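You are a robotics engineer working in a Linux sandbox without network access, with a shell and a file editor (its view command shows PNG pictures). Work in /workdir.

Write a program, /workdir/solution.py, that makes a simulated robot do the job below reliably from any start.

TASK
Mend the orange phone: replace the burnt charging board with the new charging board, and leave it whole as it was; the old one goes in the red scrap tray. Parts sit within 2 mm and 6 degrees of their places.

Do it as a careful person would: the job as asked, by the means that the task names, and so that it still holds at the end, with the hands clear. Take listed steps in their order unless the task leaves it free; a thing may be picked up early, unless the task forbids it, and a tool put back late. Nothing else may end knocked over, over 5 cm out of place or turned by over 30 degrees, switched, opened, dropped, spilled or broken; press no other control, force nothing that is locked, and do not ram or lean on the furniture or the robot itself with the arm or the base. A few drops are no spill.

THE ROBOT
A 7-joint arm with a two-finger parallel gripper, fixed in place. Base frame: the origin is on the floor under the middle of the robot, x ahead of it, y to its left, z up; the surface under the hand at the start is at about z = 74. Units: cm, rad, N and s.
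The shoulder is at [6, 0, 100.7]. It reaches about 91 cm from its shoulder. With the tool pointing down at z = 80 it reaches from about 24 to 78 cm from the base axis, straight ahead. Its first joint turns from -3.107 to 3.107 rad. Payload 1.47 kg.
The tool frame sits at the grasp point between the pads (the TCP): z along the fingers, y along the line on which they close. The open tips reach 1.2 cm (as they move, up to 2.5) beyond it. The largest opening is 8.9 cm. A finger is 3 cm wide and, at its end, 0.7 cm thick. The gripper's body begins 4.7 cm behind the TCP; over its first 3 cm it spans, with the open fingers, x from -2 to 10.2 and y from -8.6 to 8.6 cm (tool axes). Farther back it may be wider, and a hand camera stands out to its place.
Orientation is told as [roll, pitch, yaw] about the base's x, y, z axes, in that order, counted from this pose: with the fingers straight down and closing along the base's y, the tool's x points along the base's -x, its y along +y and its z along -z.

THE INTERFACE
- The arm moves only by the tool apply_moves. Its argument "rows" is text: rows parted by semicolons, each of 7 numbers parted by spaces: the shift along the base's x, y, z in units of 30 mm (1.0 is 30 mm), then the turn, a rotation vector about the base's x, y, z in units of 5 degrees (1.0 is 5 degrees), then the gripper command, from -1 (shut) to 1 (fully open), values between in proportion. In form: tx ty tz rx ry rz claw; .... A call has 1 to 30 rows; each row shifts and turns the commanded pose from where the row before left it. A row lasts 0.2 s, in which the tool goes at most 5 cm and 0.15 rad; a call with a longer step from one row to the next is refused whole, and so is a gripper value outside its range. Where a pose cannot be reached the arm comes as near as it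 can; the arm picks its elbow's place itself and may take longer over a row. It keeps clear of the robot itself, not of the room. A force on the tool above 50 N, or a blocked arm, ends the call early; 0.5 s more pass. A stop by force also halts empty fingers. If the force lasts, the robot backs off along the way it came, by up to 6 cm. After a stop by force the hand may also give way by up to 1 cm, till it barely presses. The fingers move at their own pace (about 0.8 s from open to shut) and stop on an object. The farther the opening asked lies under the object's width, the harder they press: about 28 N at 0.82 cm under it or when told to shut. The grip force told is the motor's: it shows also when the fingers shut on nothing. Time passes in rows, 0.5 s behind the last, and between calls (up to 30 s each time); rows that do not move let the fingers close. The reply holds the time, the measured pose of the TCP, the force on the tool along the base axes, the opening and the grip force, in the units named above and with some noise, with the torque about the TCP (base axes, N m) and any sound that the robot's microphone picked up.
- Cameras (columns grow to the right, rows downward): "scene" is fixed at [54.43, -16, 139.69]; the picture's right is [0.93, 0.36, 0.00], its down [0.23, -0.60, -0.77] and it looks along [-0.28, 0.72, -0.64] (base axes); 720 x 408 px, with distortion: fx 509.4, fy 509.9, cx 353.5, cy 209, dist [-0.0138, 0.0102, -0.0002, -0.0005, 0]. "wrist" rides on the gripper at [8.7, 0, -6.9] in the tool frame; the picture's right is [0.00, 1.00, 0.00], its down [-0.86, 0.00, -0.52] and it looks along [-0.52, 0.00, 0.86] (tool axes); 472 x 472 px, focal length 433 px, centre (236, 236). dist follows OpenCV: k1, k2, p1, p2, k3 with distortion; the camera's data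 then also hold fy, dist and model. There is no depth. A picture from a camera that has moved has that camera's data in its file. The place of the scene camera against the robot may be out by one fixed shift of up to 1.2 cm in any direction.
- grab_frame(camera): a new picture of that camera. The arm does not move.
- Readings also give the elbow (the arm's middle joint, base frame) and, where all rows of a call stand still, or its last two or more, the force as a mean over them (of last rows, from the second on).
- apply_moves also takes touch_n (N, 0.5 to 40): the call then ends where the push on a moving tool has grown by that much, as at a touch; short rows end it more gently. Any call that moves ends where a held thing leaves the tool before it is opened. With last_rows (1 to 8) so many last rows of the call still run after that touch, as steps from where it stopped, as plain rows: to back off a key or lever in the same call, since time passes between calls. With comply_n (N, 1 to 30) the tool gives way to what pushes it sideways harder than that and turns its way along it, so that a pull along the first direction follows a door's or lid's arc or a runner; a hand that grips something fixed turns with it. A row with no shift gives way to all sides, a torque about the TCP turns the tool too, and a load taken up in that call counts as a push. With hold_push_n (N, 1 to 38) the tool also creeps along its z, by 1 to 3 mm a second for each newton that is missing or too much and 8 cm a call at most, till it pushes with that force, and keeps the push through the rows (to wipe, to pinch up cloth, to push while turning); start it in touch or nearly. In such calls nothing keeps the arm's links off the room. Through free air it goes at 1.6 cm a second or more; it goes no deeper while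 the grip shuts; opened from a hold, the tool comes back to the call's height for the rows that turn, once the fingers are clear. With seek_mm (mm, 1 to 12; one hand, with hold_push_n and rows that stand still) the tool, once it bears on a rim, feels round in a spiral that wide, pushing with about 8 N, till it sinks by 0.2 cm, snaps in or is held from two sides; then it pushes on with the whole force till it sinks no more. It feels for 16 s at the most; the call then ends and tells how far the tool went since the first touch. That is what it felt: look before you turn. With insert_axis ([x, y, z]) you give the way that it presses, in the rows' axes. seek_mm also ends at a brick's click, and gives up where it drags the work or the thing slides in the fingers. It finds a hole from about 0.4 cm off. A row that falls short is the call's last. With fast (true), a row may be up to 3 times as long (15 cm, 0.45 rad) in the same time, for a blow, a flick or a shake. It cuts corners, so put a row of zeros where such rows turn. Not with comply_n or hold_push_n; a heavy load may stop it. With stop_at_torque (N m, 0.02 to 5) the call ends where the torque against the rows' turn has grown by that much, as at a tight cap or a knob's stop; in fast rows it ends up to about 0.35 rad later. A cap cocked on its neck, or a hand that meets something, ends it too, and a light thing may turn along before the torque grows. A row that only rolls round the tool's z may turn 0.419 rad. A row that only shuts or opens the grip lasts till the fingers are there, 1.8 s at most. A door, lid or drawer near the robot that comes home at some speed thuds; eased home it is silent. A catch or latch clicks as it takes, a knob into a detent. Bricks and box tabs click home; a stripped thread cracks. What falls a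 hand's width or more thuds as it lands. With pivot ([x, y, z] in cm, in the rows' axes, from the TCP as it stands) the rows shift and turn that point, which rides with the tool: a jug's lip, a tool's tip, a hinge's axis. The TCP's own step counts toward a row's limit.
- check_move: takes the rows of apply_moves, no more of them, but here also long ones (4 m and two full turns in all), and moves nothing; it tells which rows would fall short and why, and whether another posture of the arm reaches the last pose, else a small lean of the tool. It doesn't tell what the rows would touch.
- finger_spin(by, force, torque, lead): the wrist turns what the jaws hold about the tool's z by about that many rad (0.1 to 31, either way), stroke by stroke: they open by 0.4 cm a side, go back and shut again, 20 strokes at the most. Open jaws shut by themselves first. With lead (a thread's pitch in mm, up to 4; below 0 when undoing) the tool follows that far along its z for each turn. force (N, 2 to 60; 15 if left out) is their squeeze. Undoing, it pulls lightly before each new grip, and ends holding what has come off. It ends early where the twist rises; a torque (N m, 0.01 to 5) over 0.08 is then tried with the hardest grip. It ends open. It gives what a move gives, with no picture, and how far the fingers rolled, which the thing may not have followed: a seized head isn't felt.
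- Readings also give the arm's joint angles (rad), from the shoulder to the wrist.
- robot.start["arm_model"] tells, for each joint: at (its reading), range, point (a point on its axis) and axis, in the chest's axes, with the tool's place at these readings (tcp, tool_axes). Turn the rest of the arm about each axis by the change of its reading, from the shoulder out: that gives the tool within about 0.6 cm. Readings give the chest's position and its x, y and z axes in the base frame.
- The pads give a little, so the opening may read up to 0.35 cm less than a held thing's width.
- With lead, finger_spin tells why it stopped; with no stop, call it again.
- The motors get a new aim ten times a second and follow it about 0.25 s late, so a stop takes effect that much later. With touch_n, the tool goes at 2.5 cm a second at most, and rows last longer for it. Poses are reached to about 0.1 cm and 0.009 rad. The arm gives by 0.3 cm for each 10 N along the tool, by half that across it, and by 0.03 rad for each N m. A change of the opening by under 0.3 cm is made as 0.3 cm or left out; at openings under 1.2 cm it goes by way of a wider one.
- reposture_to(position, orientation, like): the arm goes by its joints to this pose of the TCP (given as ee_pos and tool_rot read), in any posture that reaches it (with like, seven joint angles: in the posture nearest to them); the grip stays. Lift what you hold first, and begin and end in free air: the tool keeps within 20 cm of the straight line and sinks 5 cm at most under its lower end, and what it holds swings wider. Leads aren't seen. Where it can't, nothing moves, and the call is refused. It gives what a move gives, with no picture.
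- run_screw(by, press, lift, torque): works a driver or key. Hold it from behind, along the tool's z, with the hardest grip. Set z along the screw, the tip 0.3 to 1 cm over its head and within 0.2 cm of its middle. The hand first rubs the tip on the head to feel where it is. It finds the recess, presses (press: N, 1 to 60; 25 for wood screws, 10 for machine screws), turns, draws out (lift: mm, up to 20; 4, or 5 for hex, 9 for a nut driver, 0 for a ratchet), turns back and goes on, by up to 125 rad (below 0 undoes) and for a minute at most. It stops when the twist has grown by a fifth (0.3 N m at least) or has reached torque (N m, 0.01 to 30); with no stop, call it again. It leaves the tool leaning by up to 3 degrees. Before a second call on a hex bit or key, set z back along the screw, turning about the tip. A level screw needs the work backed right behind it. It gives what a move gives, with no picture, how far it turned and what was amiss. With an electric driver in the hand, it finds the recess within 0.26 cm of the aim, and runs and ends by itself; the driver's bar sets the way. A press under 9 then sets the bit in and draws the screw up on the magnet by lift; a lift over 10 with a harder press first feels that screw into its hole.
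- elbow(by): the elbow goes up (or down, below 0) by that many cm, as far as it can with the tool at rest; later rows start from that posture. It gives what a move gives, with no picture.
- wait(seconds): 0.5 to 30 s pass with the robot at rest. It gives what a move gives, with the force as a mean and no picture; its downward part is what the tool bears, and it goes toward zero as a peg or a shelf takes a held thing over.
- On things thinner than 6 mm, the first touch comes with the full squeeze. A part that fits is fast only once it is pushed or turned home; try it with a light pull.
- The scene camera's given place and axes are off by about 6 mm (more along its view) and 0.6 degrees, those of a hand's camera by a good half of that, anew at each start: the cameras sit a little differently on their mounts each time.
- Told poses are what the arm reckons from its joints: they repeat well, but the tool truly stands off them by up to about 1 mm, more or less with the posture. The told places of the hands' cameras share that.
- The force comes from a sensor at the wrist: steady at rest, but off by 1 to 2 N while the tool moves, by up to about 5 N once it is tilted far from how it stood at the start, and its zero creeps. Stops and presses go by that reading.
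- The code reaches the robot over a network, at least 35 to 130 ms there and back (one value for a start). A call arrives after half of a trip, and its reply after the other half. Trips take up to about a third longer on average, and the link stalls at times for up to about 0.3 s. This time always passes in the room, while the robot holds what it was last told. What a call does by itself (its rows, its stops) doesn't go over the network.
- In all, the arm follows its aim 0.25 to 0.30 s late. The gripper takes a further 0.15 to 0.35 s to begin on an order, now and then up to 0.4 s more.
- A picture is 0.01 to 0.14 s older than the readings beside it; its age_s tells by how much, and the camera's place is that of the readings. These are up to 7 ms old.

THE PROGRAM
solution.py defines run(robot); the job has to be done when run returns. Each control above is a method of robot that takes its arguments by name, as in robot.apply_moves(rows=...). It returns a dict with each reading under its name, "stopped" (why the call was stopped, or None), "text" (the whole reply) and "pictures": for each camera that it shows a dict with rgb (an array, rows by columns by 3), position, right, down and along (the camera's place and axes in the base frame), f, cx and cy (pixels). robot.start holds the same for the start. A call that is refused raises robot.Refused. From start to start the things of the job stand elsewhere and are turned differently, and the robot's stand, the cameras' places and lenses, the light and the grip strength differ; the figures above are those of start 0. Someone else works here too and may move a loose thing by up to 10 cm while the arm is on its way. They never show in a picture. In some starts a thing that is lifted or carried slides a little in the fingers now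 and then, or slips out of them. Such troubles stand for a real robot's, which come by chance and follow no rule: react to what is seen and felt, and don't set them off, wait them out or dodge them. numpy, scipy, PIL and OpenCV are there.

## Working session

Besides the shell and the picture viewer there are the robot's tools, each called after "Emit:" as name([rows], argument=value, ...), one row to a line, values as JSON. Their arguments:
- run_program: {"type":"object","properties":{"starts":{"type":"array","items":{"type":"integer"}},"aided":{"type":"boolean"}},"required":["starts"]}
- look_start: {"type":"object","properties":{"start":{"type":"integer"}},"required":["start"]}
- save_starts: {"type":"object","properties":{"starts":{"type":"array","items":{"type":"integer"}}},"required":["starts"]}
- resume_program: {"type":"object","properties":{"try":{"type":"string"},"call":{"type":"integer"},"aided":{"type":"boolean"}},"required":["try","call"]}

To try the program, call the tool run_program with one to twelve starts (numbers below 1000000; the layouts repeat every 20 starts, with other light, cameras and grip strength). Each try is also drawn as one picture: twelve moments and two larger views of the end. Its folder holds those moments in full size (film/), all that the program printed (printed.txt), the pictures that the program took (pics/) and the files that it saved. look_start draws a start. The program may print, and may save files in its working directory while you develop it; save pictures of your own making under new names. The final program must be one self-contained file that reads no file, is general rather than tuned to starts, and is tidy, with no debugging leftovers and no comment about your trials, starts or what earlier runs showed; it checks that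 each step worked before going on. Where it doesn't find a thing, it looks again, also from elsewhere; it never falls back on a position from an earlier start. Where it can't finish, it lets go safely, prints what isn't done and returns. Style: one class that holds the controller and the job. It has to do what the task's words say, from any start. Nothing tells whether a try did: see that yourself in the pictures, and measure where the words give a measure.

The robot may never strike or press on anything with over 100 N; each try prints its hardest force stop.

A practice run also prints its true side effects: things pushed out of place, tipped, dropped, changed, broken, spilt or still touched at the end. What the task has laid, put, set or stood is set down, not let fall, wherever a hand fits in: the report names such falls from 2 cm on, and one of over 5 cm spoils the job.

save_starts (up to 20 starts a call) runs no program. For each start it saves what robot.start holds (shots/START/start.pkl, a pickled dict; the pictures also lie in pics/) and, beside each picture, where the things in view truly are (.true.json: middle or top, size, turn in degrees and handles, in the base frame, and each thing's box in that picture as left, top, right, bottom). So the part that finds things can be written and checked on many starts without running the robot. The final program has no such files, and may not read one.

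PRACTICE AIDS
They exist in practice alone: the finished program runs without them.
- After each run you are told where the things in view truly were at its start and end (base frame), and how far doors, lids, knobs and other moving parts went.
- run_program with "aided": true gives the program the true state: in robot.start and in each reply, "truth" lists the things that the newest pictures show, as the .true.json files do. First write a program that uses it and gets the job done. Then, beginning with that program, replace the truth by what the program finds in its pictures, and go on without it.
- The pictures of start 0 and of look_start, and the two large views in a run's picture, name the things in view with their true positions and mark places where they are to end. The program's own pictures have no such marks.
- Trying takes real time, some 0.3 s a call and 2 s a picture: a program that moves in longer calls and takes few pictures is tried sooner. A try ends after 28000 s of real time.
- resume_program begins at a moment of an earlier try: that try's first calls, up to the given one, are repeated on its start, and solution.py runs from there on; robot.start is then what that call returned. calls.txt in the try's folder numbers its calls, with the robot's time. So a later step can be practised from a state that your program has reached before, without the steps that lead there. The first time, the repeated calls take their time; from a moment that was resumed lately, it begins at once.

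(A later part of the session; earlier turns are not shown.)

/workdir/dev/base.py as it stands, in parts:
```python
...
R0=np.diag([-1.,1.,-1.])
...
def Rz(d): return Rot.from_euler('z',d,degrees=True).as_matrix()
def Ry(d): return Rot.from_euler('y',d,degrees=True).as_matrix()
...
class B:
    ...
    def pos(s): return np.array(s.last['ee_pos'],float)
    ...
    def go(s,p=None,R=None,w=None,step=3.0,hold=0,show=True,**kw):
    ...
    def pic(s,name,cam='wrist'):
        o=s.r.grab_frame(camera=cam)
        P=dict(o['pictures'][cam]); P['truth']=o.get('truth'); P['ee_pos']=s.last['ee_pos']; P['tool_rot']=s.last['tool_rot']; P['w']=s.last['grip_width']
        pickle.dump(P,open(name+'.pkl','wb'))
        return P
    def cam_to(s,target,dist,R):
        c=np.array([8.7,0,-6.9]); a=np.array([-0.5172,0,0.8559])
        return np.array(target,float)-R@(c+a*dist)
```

```bash
cd /workdir; ls runs/002_start7 runs/002_start7/*/; cat runs/002_start7/printed.txt | head -30; cat runs/002_start7/calls.txt | cut -c1-200; cat > dev/mont.py <<'EOF'
import sys,pickle,cv2,numpy as np
out=sys.argv[1]; sc=float(sys.argv[2]); cols=int(sys.argv[3]); ims=[]
for f in sys.argv[4:]:
    im=pickle.load(open(f,'rb'))['rgb'][...,::-1].copy() if f.endswith('pkl') else cv2.imread(f)
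    im=cv2.resize(im,None,fx=sc,fy=sc,interpolation=cv2.INTER_CUBIC if sc>1 else cv2.INTER_AREA)
    cv2.putText(im,f.split('/')[-1][:-4],(5,20),0,0.6,(0,255,255),2)
    ims.append(im)
H=max(i.shape[0] for i in ims);W=max(i.shape[1] for i in ims)
ims=[cv2.copyMakeBorder(i,0,H-i.shape[0],0,W-i.shape[1],cv2.BORDER_CONSTANT) for i in ims]
while len(ims)%cols: ims.append(np.zeros_like(ims[0]))
cv2.imwrite(out,np.vstack([np.hstack(ims[i:i+cols]) for i in range(0,len(ims),cols)]))
EOF
R=runs/002_start7; python3 dev/mont.py pics/a.png 1.4 3 $R/leaf*.pkl; python3 -c "
import cv2
cv2.imwrite('pics/a.png',cv2.imread('pics/a.png')[::-1,::-1])"; python3 dev/mont.py pics/b.png 2 2 $R/ph*.pkl $R/bd.pkl
```

```text
runs/002_start7:
bd.pkl
calls.txt
film
film.png
leaf0.pkl
leaf1.pkl
leaf2.pkl
leaf3.pkl
leaf4.pkl
leaf5.pkl
ph0.pkl
ph1.pkl
ph2.pkl
pics
printed.txt
solution.py

runs/002_start7/film/:
00_0s.png
01_0s.png
02_7s.png
03_7s.png
04_14s.png
05_14s.png
06_20s.png
07_20s.png
08_27s.png
09_27s.png
10_32s.png
11_32s.png

runs/002_start7/pics/:
000_scene.json
000_scene.png
000_wrist.json
000_wrist.png
002_wrist.json
002_wrist.png
004_wrist.json
004_wrist.png
007_wrist.json
007_wrist.png
009_wrist.json
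009_wrist.png
011_wrist.json
011_wrist.png
013_wrist.json
013_wrist.png
017_wrist.json
017_wrist.png
019_wrist.json
019_wrist.png
024_wrist.json
024_wrist.png
028_wrist.json
028_wrist.png
[{'name': 'new charging board', 'centre': [43.4, 1.2, 75.3], 'size': [4.6, 1.7, 0.3], 'yaw': 39.0, 'tilt': 0, 'foot_top_z': [75.1, 75.4]}, {'name': 'inner frame', 'centre': [47.0, 14.0, 77.0], 'size': [5.6, 11.6, 0.9], 'yaw': -90.0, 'tilt': 0, 'foot_top_z': [76.6, 77.5]}, {'name': 'orange back cover', 'centre': [47.0, 14.0, 77.1], 'size': [5.9, 11.9, 1.1], 'yaw': -90.0, 'tilt': 0, 'foot_top_z': [76.6, 77.6]}, {'name': 'mend scrap', 'top': [51.5, 41.0, 74.4], 'size': [10.4, 7.4], 'yaw': -87.0}, {'name': 'ribbed parts rest', 'centre': [47.2, -3.5, 74.5], 'size': [17.0, 7.0, 1.1], 'yaw': -51.0, 'tilt': 0, 'foot_top_z': [74.0, 75.1]}, {'name': 'phone leaflet', 'centre': [70.5, 11.9, 87.3], 'size': [42.0, 19.3, 26.5], 'yaw': -94.0, 'tilt': 0, 'foot_top_z': [74.0, 100.5]}, {'name': 'red scrap tray', 'centre': [51.5, 41.0, 75.2], 'size': [11.0, 8.0, 2.5], 'yaw': -87.0, 'tilt': 0, 'foot_top_z': [74.0, 76.5]}]
t 3.2 aim [ 63.36  24.   102.12] pos [63.3, 23.98, 102.22] rot [0.0, -0.436, 0.0] F [0.3, 0.3, -0.4] M [-0.04, 0.01, -0.03] w 8.88 ff 0.1 stop None {}
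clock: 3.2
ee_pos: [63.3, 23.98, 102.22]
tool_rot: [0.0, -0.436, 0.0]
contact_force: [0.3, 0.3, -0.4]
moment: [-0.04, 0.01, -0.03]
grip_width: 8.88
finger_force: 0.1
joint angles: [1.272, 0.318, -0.93, 1.775, 0.115, 0.768, -2.789]
elbow: [13.59, 10.42, 127.5]
joints allow a turn about the tool's z of: [6.283, -0.349]
chest position: [-0.02, -0.01, 100.69]
chest axes: [[1.0, 0.0, 0.0], [0.0, 1.0, 0.0], [0.0, 0.0, 1.0]] dict_keys(['stopped', 'text', 'clock', 'ee_pos', 'tool_rot', 'contact_force', 'moment', 'grip_width', 'finger_force', 'joint angles', 'elbow', "joints allow a turn about the tool's z of", 'chest position', 'chest axes', 'truth', 'pictures'])
t 4.7 aim [ 63.36  13.   102.12] pos [63.34, 12.97, 102.15] rot [0.002, -0.436, 0.002] F [0.0, 0.3, -0.2] M [-0.03, -0.01, -0.02] w 8.88 ff 0.0 stop None {}
t 7.3 aim [ 63.36   2.   102.12] pos [63.43, 2.09, 102.12] rot [0.002, -0.436, 0.002] F [0.8, 0.9, -0.2] M [-0.11, 0.1, -0.05] w 8.88 ff 0.0 stop None {}
t 8.4 aim [57.86  2.   91.12] pos [63.46, 2.06, 102.15] rot [0.0, -0.436, 0.0] F [0.4, 0.6, 0.0] M [-0.09, 0.06, -0.05] w 8.88 ff 0.0 stop None {}
t 10.4 aim [57.86 13.   91.12] pos [57.89, 13.01, 91.08] rot [0.0, -0.436, 0.0] F [0.8, 0.3, 0.0] M [-0.06, 0.1, -0.03] w 8.88 ff 0.0 stop None {}
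t 11.9 aim [57.86 24.   91.12] pos [57.86, 23.96, 91.09] rot [-0.002, -0.436, 0.0] F [0.9, 0.3, 0.1] M [-0.03, 0.14, -0.02] w 8.88 ff 0.1 stop None {}
t 14.0 aim [42. 14. 95.] pos [41.81, 14.04, 95.13] rot [0.003, -0.003, 0.002] F [0.2, 0.2, -0.4] M [-0.01, 0.03, -0.01] w 8.88 ff 0.1 stop None {}
t 15.6 aim [46.39 14.   85.51] pos [46.56, 13.96, 85.39] rot [0.0, 0.005, -0.006] F [0.1, 0.2, -0.1] M [-0.04, 0.01, 0.0] w 8.88 ff 0.2 stop None {}
t 18.0 aim [50.85 14.   86.61] pos [50.86, 14.03, 86.52] rot [0.002, 0.536, 0.001] F [-0.7, -0.2, 0.1] M [0.02, -0.09, -0.02] w 8.88 ff 0.1 stop None {}
t 19.9 aim [42. 14. 95.] pos [41.96, 14.04, 95.04] rot [0.002, 0.0, 0.002] F [0.1, 0.0, 0.1] M [0.01, 0.01, -0.01] w 8.88 ff 0.0 stop None {}
t 22.9 aim [45.85 20.5  87.29] pos [45.87, 20.51, 87.21] rot [-0.002, -0.347, -1.399] F [-0.3, 0.0, -0.5] M [-0.03, -0.05, 0.0] w 8.88 ff 0.1 stop None {}
t 24.0 aim [46.53 16.66 84.16] pos [46.45, 16.68, 84.18] rot [-0.002, -0.348, -1.396] F [0.0, 0.0, -0.4] M [-0.03, -0.02, -0.02] w 8.88 ff 0.1 stop None {}
t 27.1 aim [42. 14. 95.] pos [42.0, 14.01, 94.98] rot [0.004, -0.002, 0.007] F [0.4, 0.0, -0.2] M [-0.02, 0.07, -0.01] w 8.88 ff 0.0 stop None {}
t 29.4 aim [43.82  1.2  82.09] pos [43.86, 1.25, 82.1] rot [-0.009, 0.004, -0.002] F [-0.1, 0.3, -0.1] M [-0.04, 0.0, -0.01] w 8.88 ff 0.0 stop None {}
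t 31.6 aim [42. 14. 95.] pos [41.93, 14.05, 95.02] rot [0.003, 0.002, -0.005] F [0.2, 0.0, -0.3] M [0.01, 0.03, 0.0] w 8.88 ff 0.1 stop None {}
1 3.2 s apply_moves
2 3.2 s grab_frame
3 4.7 s apply_moves
4 4.7 s grab_frame
5 7.3 s apply_moves
6 7.4 s grab_frame
7 8.4 s apply_moves
8 8.5 s grab_frame
9 10.4 s apply_moves
10 10.5 s grab_frame
11 11.9 s apply_moves
12 12.0 s grab_frame
13 14.0 s apply_moves
14 15.6 s apply_moves
15 15.7 s grab_frame
16 18.0 s apply_moves
17 18.1 s grab_frame
18 19.9 s apply_moves
19 22.9 s apply_moves
20 24.0 s apply_moves
21 24.1 s grab_frame
22 27.1 s apply_moves
23 29.4 s apply_moves
24 29.4 s grab_frame
25 31.6 s apply_moves
```

View /workdir/pics/a.png

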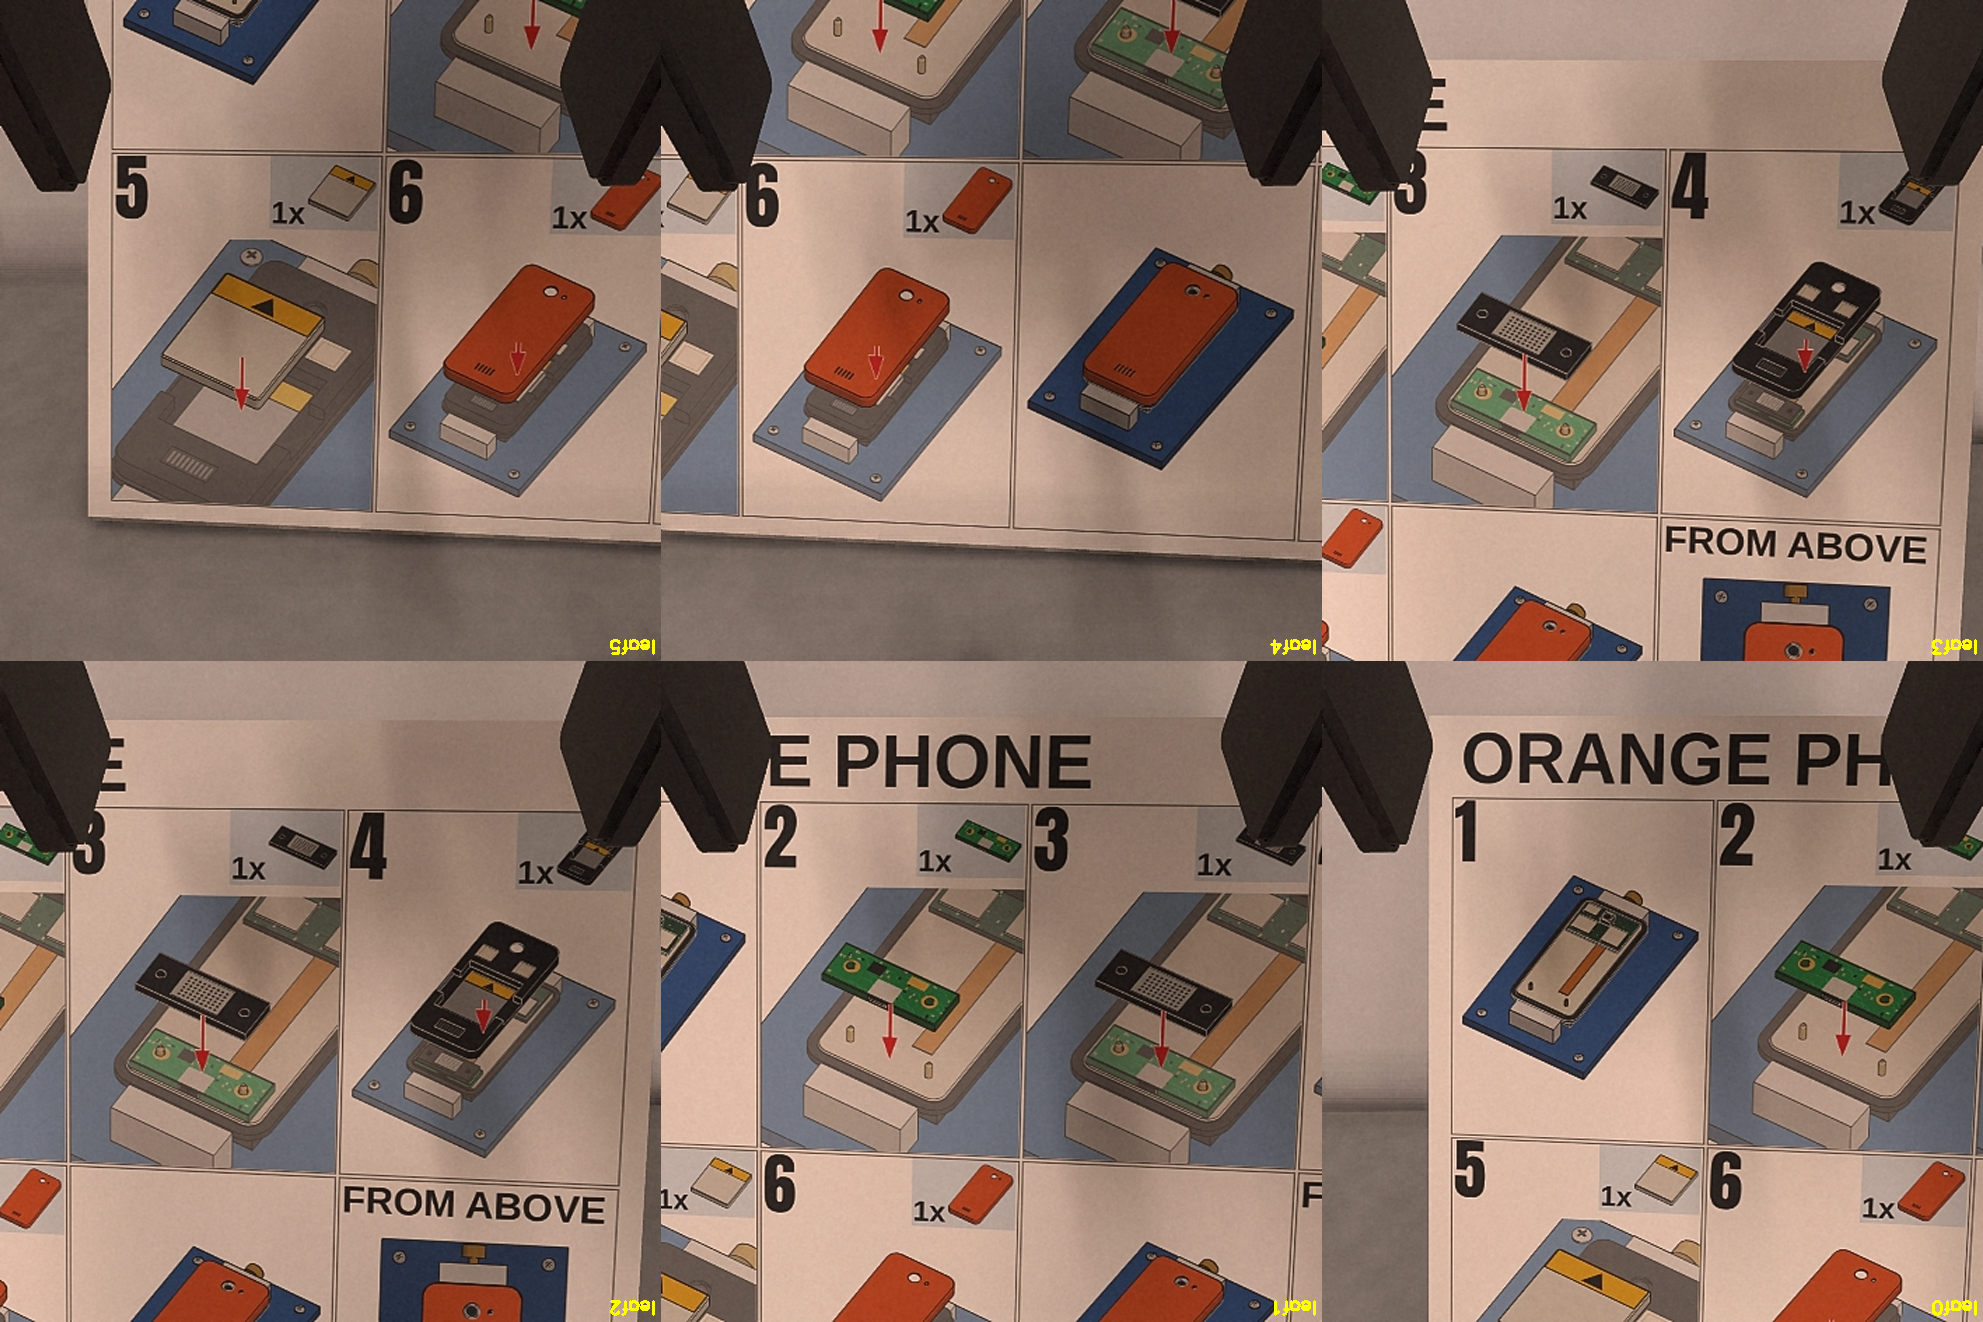

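View /workdir/pics/b.png

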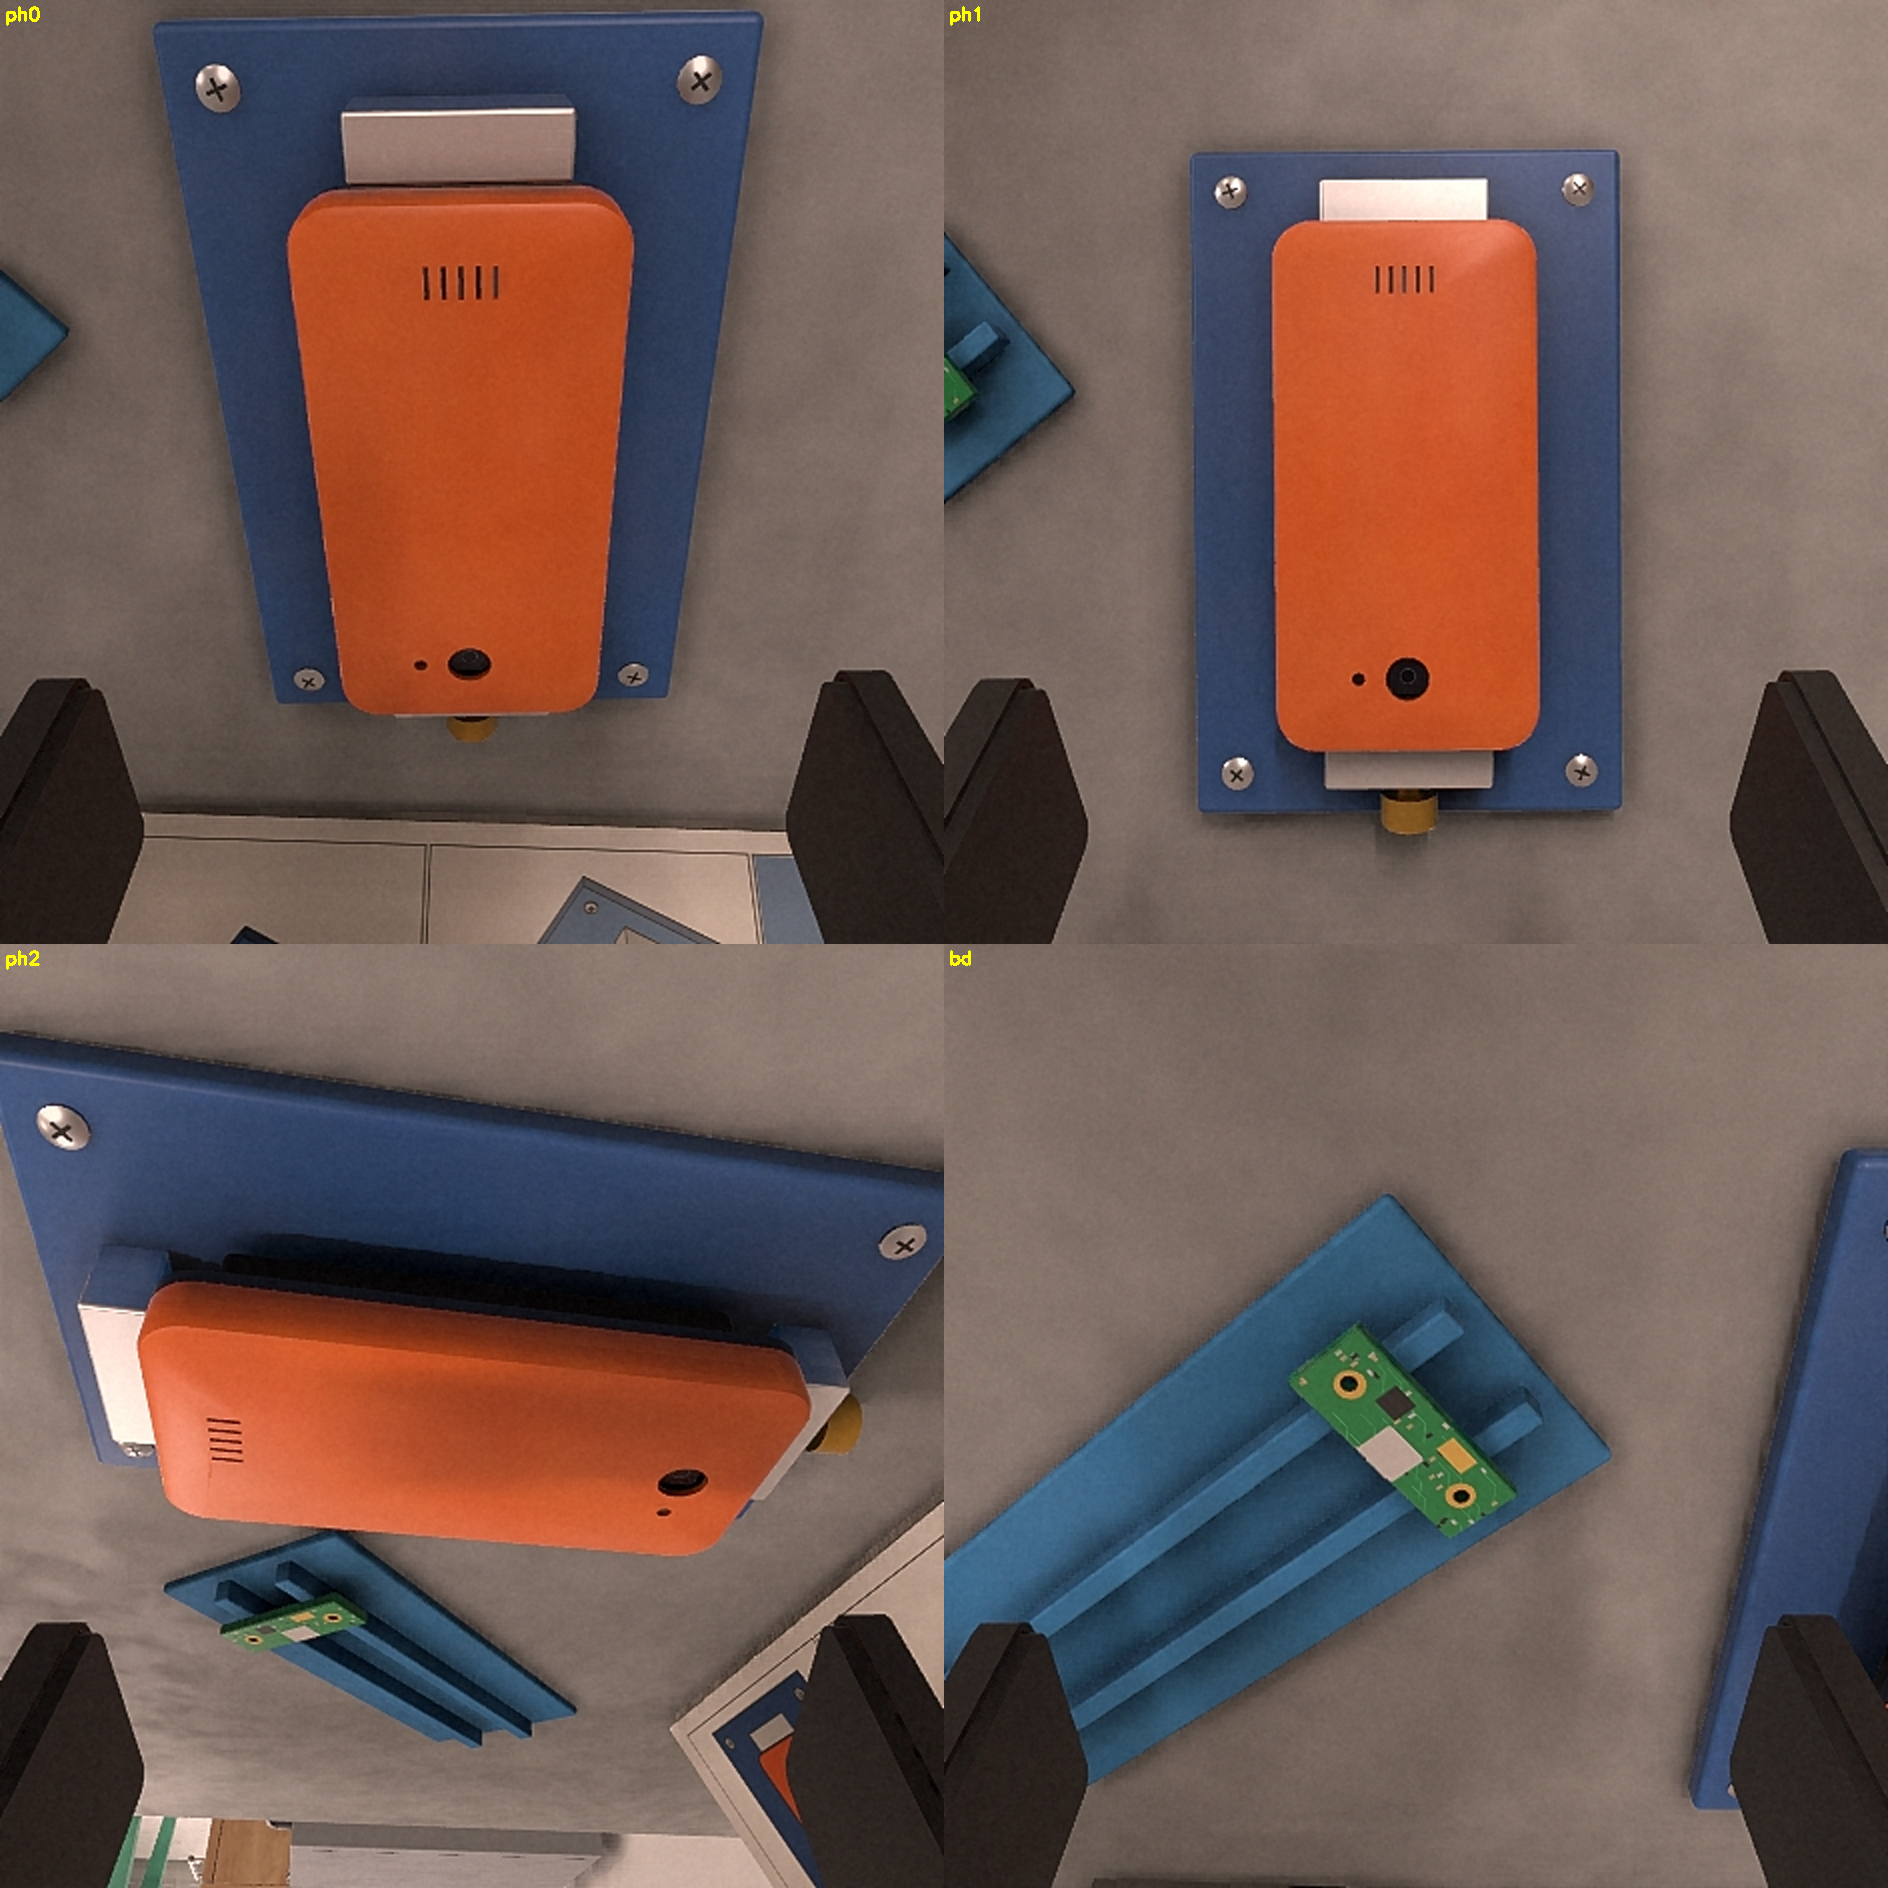

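```bash
cd /workdir; cat >> dev/base.py <<'EOF'
def tip(w):
    s=(w-8.88)/2+3.5465
    return np.sqrt(5.5**2-s*s)-4.204+1.2
def tr(o):
    for t in o.get('truth') or []:
        if t['name'] in('phone leaflet','mend scrap','red scrap tray'): continue
        print('    ',t['name'],t.get('centre'),t['size'],t['yaw'],t.get('tilt'),t.get('foot_top_z'),{k:v for k,v in t.items() if k not in ('name','centre','size','yaw','tilt','foot_top_z','box')} or '')
EOF
cat > dev/e2.py <<'EOF'
def run(robot):
    b=B(robot)
    b.go([45,27,85],R0)
    for w in (8.9,7,5.9,4.6,3,1.7,0):
        b.go([45,27,74+tip(w)+0.8],R0,w=w,hold=5)
        b.go([45,27,74+tip(w)-0.4],R0,step=0.05,touch_n=2)
        print('   TIP',w,b.last['grip_width'],b.pos()[2]-74,tip(b.last['grip_width']))
        b.go([45,27,79],R0)
        b.pic(f'f{w}')
    b.go([45,27,85],R0,w=7.5)
    b.go([47,14,85],R0)
    b.go([47,14,76.75+tip(5.9)],R0,step=1.5,hold=2)
    b.go(w=5.0,hold=5); print(b.last['text'])
    b.pic('grip')
    for i in range(8):
        b.go(b.pos()+[0,0,0.25],step=0.1); print([l for l in b.last['text'].split('\n') if 'sound' in l or 'hear' in l])
    b.go([47,14,88],R0)
    P=b.pic('held'); tr(P)
    P=b.pic('helds','scene'); tr(P)
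EOF
cat dev/base.py dev/e2.py > solution.py
```

```text
(no output)
```

Emit:
run_program(starts=[7], aided=true)

```text
start 7: the program ran to its end; ended at 70 s after 45 calls; force stops 0; side effects: mend cover is still touched; picture: runs/003_start7/film.png
truly, at the start (base frame, cm): new charging board middle [43.4, 1.2, 75.3], turned 39.0 degrees; inner frame middle [47.0, 14.0, 77.0], turned -90.0 degrees; orange back cover middle [47.0, 14.0, 77.1], turned -90.0 degrees; mend scrap top [51.5, 41.0, 74.4], turned -87.0 degrees; ribbed parts rest middle [47.2, -3.5, 74.5], turned -51.0 degrees; phone leaflet middle [70.5, 11.9, 87.3], turned -94.0 degrees; red scrap tray middle [51.5, 41.0, 75.2], turned -87.0 degrees
truly, at the end (base frame, cm): new charging board middle [43.4, 1.2, 75.3], turned 39.0 degrees; white battery middle [46.2, 14.0, 77.2], turned -90.0 degrees; inner frame middle [47.0, 14.0, 77.0], turned -90.0 degrees; orange back cover middle [47.0, 14.0, 86.4], turned -90.0 degrees; ribbed parts rest middle [47.2, -3.5, 74.5], turned -51.0 degrees; phone leaflet middle [70.5, 11.9, 87.3], turned -94.0 degrees; red scrap tray middle [51.5, 41.0, 75.2], turned -87.0 degrees
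width: 5.97
finger_force: 23.5
joint angles: [1.049, 0.269, -0.703, 2.368, 0.309, 0.593, -3.032]
elbow: [14.79, 8.38, 127.91]
joints allow a turn about the tool's z of: [6.283, 0.0]
chest position: [-0.02, -0.01, 100.69]
chest axes: [[1.0, 0.0, 0.0], [0.0, 1.0, 0.0], [0.0, 0.0, 1.0]]
t 60.5 aim [47.02 13.97 79.05] pos [47.02, 13.97, 78.8] rot [-0.003, 0.003, -0.007] F [2.1, 0.2, -6.1] M [-0.07, 0.0, -0.01] w 5.97 ff 23.7 stop None {}
[]
t 61.7 aim [47.02 13.97 79.05] pos [47.04, 13.97, 79.35] rot [-0.002, 0.002, -0.007] F [-0.2, 0.1, -0.2] M [-0.03, -0.04, 0.0] w 5.97 ff 23.2 stop None {'heard': 'pop'}
['heard: pop']
t 62.9 aim [47.04 13.97 79.6 ] pos [47.04, 13.97, 79.52] rot [-0.002, 0.002, -0.007] F [0.1, -0.2, -0.4] M [0.02, 0.01, 0.0] w 5.97 ff 23.2 stop None {}
[]
t 64.1 aim [47.04 13.97 79.77] pos [47.05, 13.99, 79.72] rot [-0.002, 0.002, -0.007] F [0.1, 0.1, -0.2] M [-0.03, 0.03, 0.0] w 5.97 ff 23.8 stop None {}
[]
t 65.3 aim [47.05 13.99 79.97] pos [47.04, 13.99, 79.97] rot [-0.002, 0.002, -0.007] F [-0.2, -0.1, -0.2] M [0.0, -0.03, -0.02] w 5.97 ff 23.8 stop None {}
[]
t 66.5 aim [47.04 13.99 80.22] pos [47.03, 13.97, 80.26] rot [-0.002, 0.002, -0.007] F [-0.3, -0.2, -0.2] M [0.03, -0.04, -0.01] w 5.97 ff 23.3 stop None {}
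[]
t 67.7 aim [47.03 13.97 80.51] pos [47.03, 13.96, 80.47] rot [-0.002, 0.003, -0.007] F [-0.1, 0.3, -0.2] M [-0.03, -0.01, 0.0] w 5.97 ff 23.4 stop None {}
[]
t 68.9 aim [47.03 13.96 80.72] pos [47.03, 13.98, 80.69] rot [-0.002, 0.002, -0.007] F [0.0, -0.1, -0.4] M [0.04, 0.0, 0.0] w 5.97 ff 23.6 stop None {}
[]
t 70.1 aim [47. 14. 88.] pos [47.01, 14.06, 88.03] rot [0.003, 0.005, 0.003] F [0.0, 0.2, -0.5] M [-0.02, 0.01, -0.01] w 5.97 ff 23.8 stop None {}
     new charging board [43.4, 1.2, 75.3] [4.6, 1.7, 0.3] 39.0 0 [75.1, 75.4] 
     white battery [46.2, 14.0, 77.2] [4.2, 4.8, 0.6] -90.0 0 [76.9, 77.5] 
     inner frame [47.0, 14.0, 77.0] [5.6, 11.6, 0.9] -90.0 0 [76.6, 77.5] 
     orange back cover [47.0, 14.0, 86.4] [5.9, 11.9, 1.1] -90.0 0 [85.8, 86.9] 
     ribbed parts rest [47.2, -3.5, 74.5] [17.0, 7.0, 1.1] -51.0 0 [74.0, 75.1] 
     new charging board [43.4, 1.2, 75.3] [4.6, 1.7, 0.3] 39.0 0 [75.1, 75.4] 
     white battery [46.2, 14.0, 77.2] [4.2, 4.8, 0.6] -90.0 0 [76.9, 77.5] 
     inner frame [47.0, 14.0, 77.0] [5.6, 11.6, 0.9] -90.0 0 [76.6, 77.5] 
     orange back cover [47.0, 14.0, 86.4] [5.9, 11.9, 1.1] -90.0 0 [85.8, 86.9] 
     ribbed parts rest [47.2, -3.5, 74.5] [17.0, 7.0, 1.1] -51.0 0 [74.0, 75.1]
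```

```bash
cd /workdir; R=runs/003_start7; grep -B1 TIP $R/printed.txt | cut -c1-170; python3 dev/mont.py pics/a.png 1 4 $R/f8.9.pkl $R/f7.pkl $R/f5.9.pkl $R/f4.6.pkl $R/f3.pkl $R/f0.pkl $R/grip.pkl $R/held.pkl; tail -3 $R/calls.txt
```

```text
t 8.9 aim [45.   27.   74.79] pos [45.0, 26.99, 75.21] rot [0.0, 0.0, 0.0] F [0.2, 0.3, -0.2] M [-0.03, 0.03, -0.01] w 8.88 ff 0.1 stop stopped in row 18: the force on th
   TIP 8.9 8.88 1.2099999999999937 1.199847969420398
--
t 16.0 aim [45.   27.   75.44] pos [45.0, 26.98, 75.86] rot [0.0, 0.0, 0.0] F [0.2, 0.4, 0.2] M [-0.06, 0.02, 0.0] w 6.99 ff 0.1 stop stopped in row 18: the force on the 
   TIP 7 6.99 1.8599999999999994 1.8418433476537401
--
t 23.2 aim [45.  27.  75.7] pos [44.98, 27.01, 76.13] rot [0.0, 0.0, 0.0] F [-0.3, -0.1, 0.2] M [0.01, -0.05, -0.01] w 5.89 ff 0.0 stop stopped in row 18: the force on th
   TIP 5.9 5.89 2.1299999999999955 2.099072383378469
--
t 30.3 aim [45.   27.   75.91] pos [45.07, 26.99, 76.33] rot [0.0, 0.0, 0.0] F [0.3, 0.3, 0.2] M [-0.06, 0.04, -0.01] w 4.59 ff 0.1 stop stopped in row 19: the force on t
   TIP 4.6 4.59 2.3299999999999983 2.3144394092628344
--
t 37.2 aim [45.   27.   76.06] pos [44.99, 27.01, 76.49] rot [0.0, 0.0, 0.0] F [0.4, 0.0, 0.7] M [-0.01, 0.07, -0.01] w 3.0 ff 0.0 stop stopped in row 17: the force on th
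   TIP 3 3.0 2.489999999999995 2.4624575137834928
--
t 44.4 aim [45.  27.  76.1] pos [45.02, 27.09, 76.51] rot [0.0, -0.002, 0.0] F [-0.1, 0.0, 0.0] M [-0.02, 0.0, 0.0] w 1.67 ff 0.1 stop stopped in row 20: the force on the
   TIP 1.7 1.67 2.510000000000005 2.495688877563894
--
t 51.4 aim [45.   27.   76.02] pos [45.0, 27.02, 76.42] rot [0.0, -0.001, 0.0] F [0.1, -0.1, 0.0] M [0.02, 0.03, -0.01] w 0.0 ff 22.5 stop stopped in row 18: the force on
   TIP 0 0.0 2.4200000000000017 2.422938156087648
43 70.1 s apply_moves
44 70.2 s grab_frame
45 70.3 s grab_frame
```

View /workdir/pics/a.png

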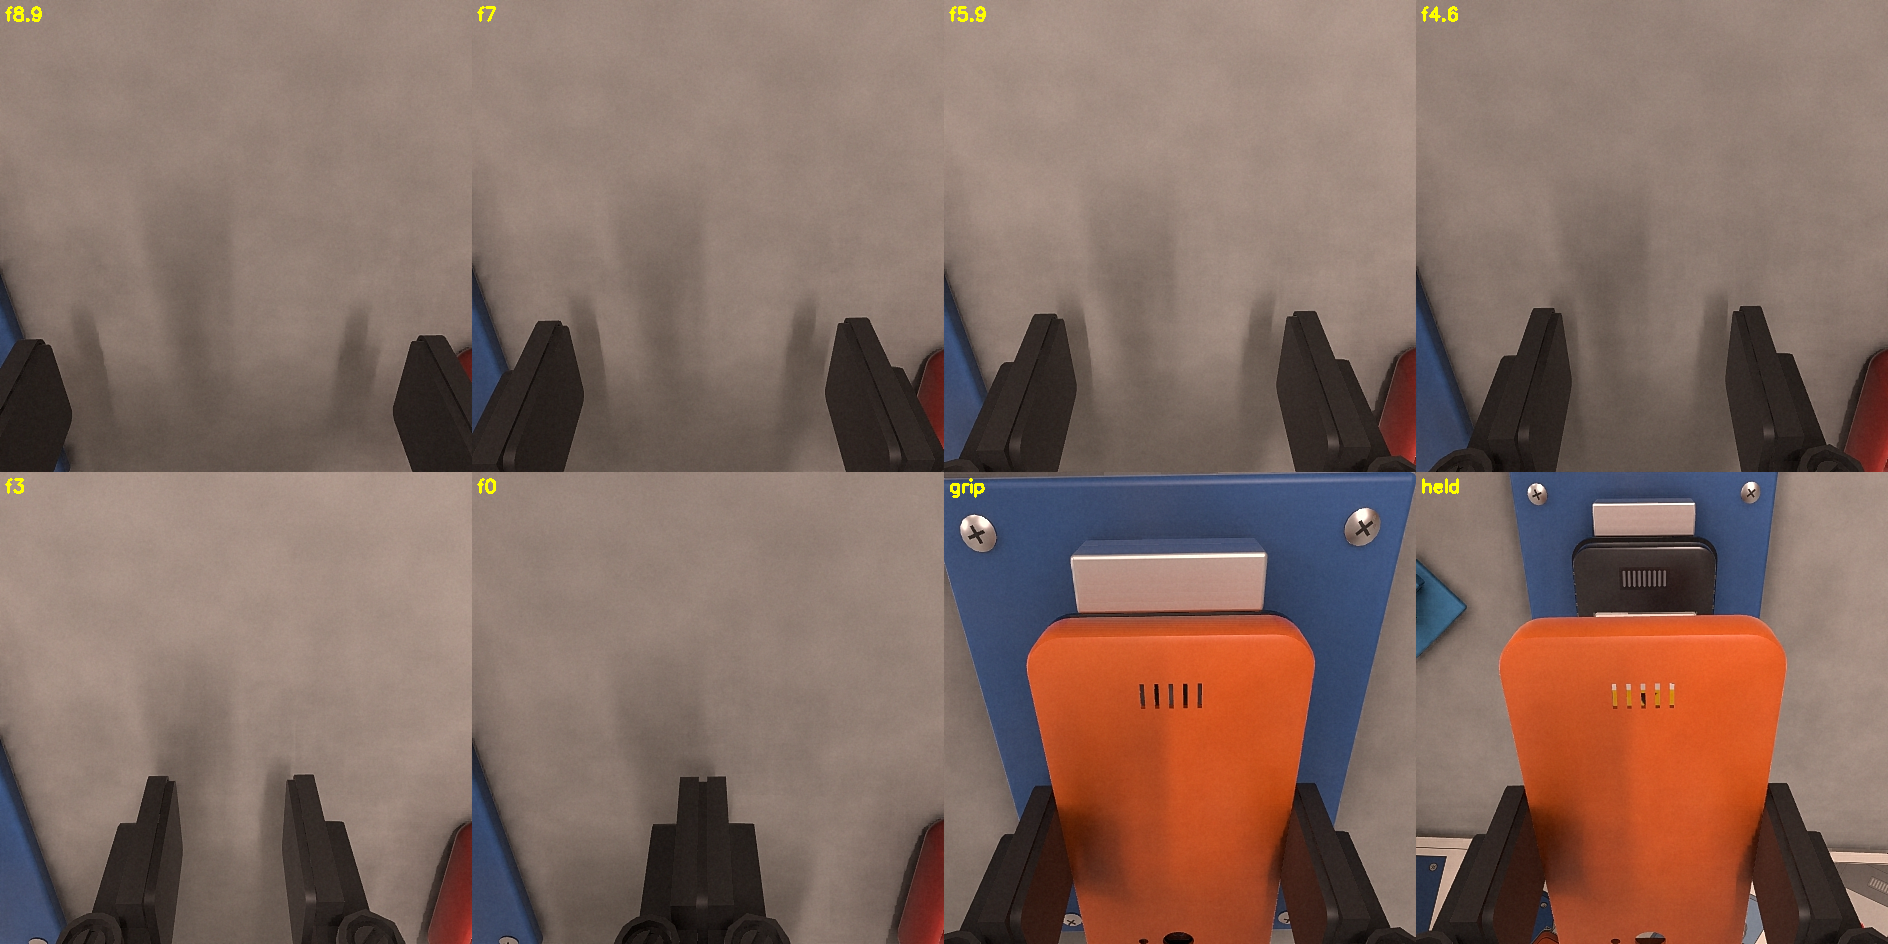

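```bash
cd /workdir; cat > dev/e3.py <<'EOF'
def run(robot):
    b=B(robot)
    R=Rz(180)@R0
    b.last=robot.reposture_to(position=[42,14,100],orientation=[0,0,np.pi],like=[0.37,0,0,2,0,1,0.37]); print(b.last['text'])
    for tgt in ([47,14,85],[45,27,80],[47,14,82]):
        b.go(tgt,R)
        b.go(hold=2)
        for k in range(4): b.go(tgt,R)
    print(b.last['text'])
    b.go(b.cam_to([47,14,77],20,R),R,w=7.5); b.pic('ph0')
    b.go([47,14,82],R)
    b.go([47,14,76.75+tip(5.9)],R,step=1.5)
    b.go([47,14,76.75+tip(5.9)],R,step=1.5)
    b.go(w=5.0,hold=5)
    b.pic('cgrip')
    b.go(b.pos()+[0,0,1.5],step=0.15)
    b.go([47,14,83],R)
    b.go([44,28,83],R)
    b.go([44,28,77],R)
    b.go([44,28,75.8],R,step=0.1,touch_n=2)
    b.go(w=7.5,hold=4)
    b.go([44,28,85],R)
    tr(b.pic('cover'))
    b.go(b.cam_to([47,14,77],17,R),R,w=8.9); tr(b.pic('in0'))
    R1=R@Ry(31)
    b.go(b.cam_to([47,14,77],18,R1),R1); tr(b.pic('in1'))
    R1=Rz(100)@R0@Ry(-15)
    b.go(b.cam_to([47,14,77],17,R1),R1); tr(b.pic('in2'))
    b.go([47,14,85],R); b.pic('s','scene')
EOF
cat dev/base.py dev/e3.py > solution.py
```

```text
(no output)
```

Emit:
run_program(starts=[7], aided=true)

```text
start 7: the program ran to its end; ended at 51 s after 42 calls; force stops 0; side effects: none; picture: runs/004_start7/film.png
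truly, at the start (base frame, cm): new charging board middle [43.4, 1.2, 75.3], turned 39.0 degrees; inner frame middle [47.0, 14.0, 77.0], turned -90.0 degrees; orange back cover middle [47.0, 14.0, 77.1], turned -90.0 degrees; mend scrap top [51.5, 41.0, 74.4], turned -87.0 degrees; ribbed parts rest middle [47.2, -3.5, 74.5], turned -51.0 degrees; phone leaflet middle [70.5, 11.9, 87.3], turned -94.0 degrees; red scrap tray middle [51.5, 41.0, 75.2], turned -87.0 degrees
truly, at the end (base frame, cm): new charging board middle [43.4, 1.2, 75.3], turned 39.0 degrees; white battery middle [46.2, 14.0, 77.2], turned -90.0 degrees; inner frame middle [47.0, 14.0, 77.0], turned -90.0 degrees; orange back cover middle [44.0, 28.0, 74.5], turned -90.0 degrees; mend scrap top [51.5, 41.0, 74.4], turned -87.0 degrees; ribbed parts rest middle [47.2, -3.5, 74.5], turned -51.0 degrees; phone leaflet middle [70.5, 11.9, 87.3], turned -94.0 degrees; red scrap tray middle [51.5, 41.0, 75.2], turned -87.0 degrees
3, 0.08, -0.01] w 5.97 ff 24.4 stop stopped in row 10: the force on the tool changed by as much as was asked; the commanded pose now lies on the row's line, as far along as the tool got {}
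t 39.9 aim [43.95 27.96 76.36] pos [43.95, 27.96, 76.36] rot [0.0, 0.002, -3.14] F [0.1, 0.2, -0.2] M [-0.04, 0.01, -0.01] w 7.48 ff 0.1 stop None {}
t 41.1 aim [44. 28. 85.] pos [44.0, 27.97, 85.03] rot [0.0, 0.002, -3.14] F [0.5, 0.1, -0.3] M [-0.02, 0.08, -0.01] w 7.48 ff 0.0 stop None {}
     new charging board [43.4, 1.2, 75.3] [4.6, 1.7, 0.3] 39.0 0 [75.1, 75.4] 
     orange back cover [44.0, 28.0, 74.5] [5.9, 11.9, 1.1] -90.0 0 [74.0, 75.1] 
     ribbed parts rest [47.2, -3.5, 74.5] [17.0, 7.0, 1.1] -51.0 0 [74.0, 75.1] 
t 42.7 aim [47.09 14.   84.65] pos [47.1, 14.03, 84.58] rot [-0.002, -0.002, -3.14] F [-0.1, 0.1, -0.5] M [-0.02, 0.0, -0.01] w 8.88 ff 0.1 stop None {}
     new charging board [43.4, 1.2, 75.3] [4.6, 1.7, 0.3] 39.0 0 [75.1, 75.4] 
     white battery [46.2, 14.0, 77.2] [4.2, 4.8, 0.6] -90.0 0 [76.9, 77.5] 
     inner frame [47.0, 14.0, 77.0] [5.6, 11.6, 0.9] -90.0 0 [76.6, 77.5] 
     orange back cover [44.0, 28.0, 74.5] [5.9, 11.9, 1.1] -90.0 0 [74.0, 75.1] 
     ribbed parts rest [47.2, -3.5, 74.5] [17.0, 7.0, 1.1] -51.0 0 [74.0, 75.1] 
t 44.6 aim [43.14 14.   84.61] pos [43.14, 13.98, 84.7] rot [-0.002, 0.541, 3.133] F [0.8, 0.5, -0.5] M [-0.06, 0.07, -0.05] w 8.88 ff 0.0 stop None {}
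     new charging board [43.4, 1.2, 75.3] [4.6, 1.7, 0.3] 39.0 0 [75.1, 75.4] 
     white battery [46.2, 14.0, 77.2] [4.2, 4.8, 0.6] -90.0 0 [76.9, 77.5] 
     inner frame [47.0, 14.0, 77.0] [5.6, 11.6, 0.9] -90.0 0 [76.6, 77.5] 
     orange back cover [44.0, 28.0, 74.5] [5.9, 11.9, 1.1] -90.0 0 [74.0, 75.1] 
     ribbed parts rest [47.2, -3.5, 74.5] [17.0, 7.0, 1.1] -51.0 0 [74.0, 75.1] 
t 47.9 aim [47.36 11.96 84.37] pos [47.36, 11.93, 84.29] rot [-0.004, -0.267, 1.751] F [0.2, -0.1, 0.1] M [0.01, 0.04, 0.01] w 8.88 ff 0.0 stop None {}
     new charging board [43.4, 1.2, 75.3] [4.6, 1.7, 0.3] 39.0 0 [75.1, 75.4] 
     white battery [46.2, 14.0, 77.2] [4.2, 4.8, 0.6] -90.0 0 [76.9, 77.5] 
     inner frame [47.0, 14.0, 77.0] [5.6, 11.6, 0.9] -90.0 0 [76.6, 77.5] 
     orange back cover [44.0, 28.0, 74.5] [5.9, 11.9, 1.1] -90.0 0 [74.0, 75.1] 
     ribbed parts rest [47.2, -3.5, 74.5] [17.0, 7.0, 1.1] -51.0 0 [74.0, 75.1] 
t 51.0 aim [47. 14. 85.] pos [47.02, 14.0, 84.94] rot [0.0, 0.007, -3.136] F [0.3, 0.1, -0.2] M [-0.01, 0.05, -0.01] w 8.88 ff 0.2 stop None {}
```

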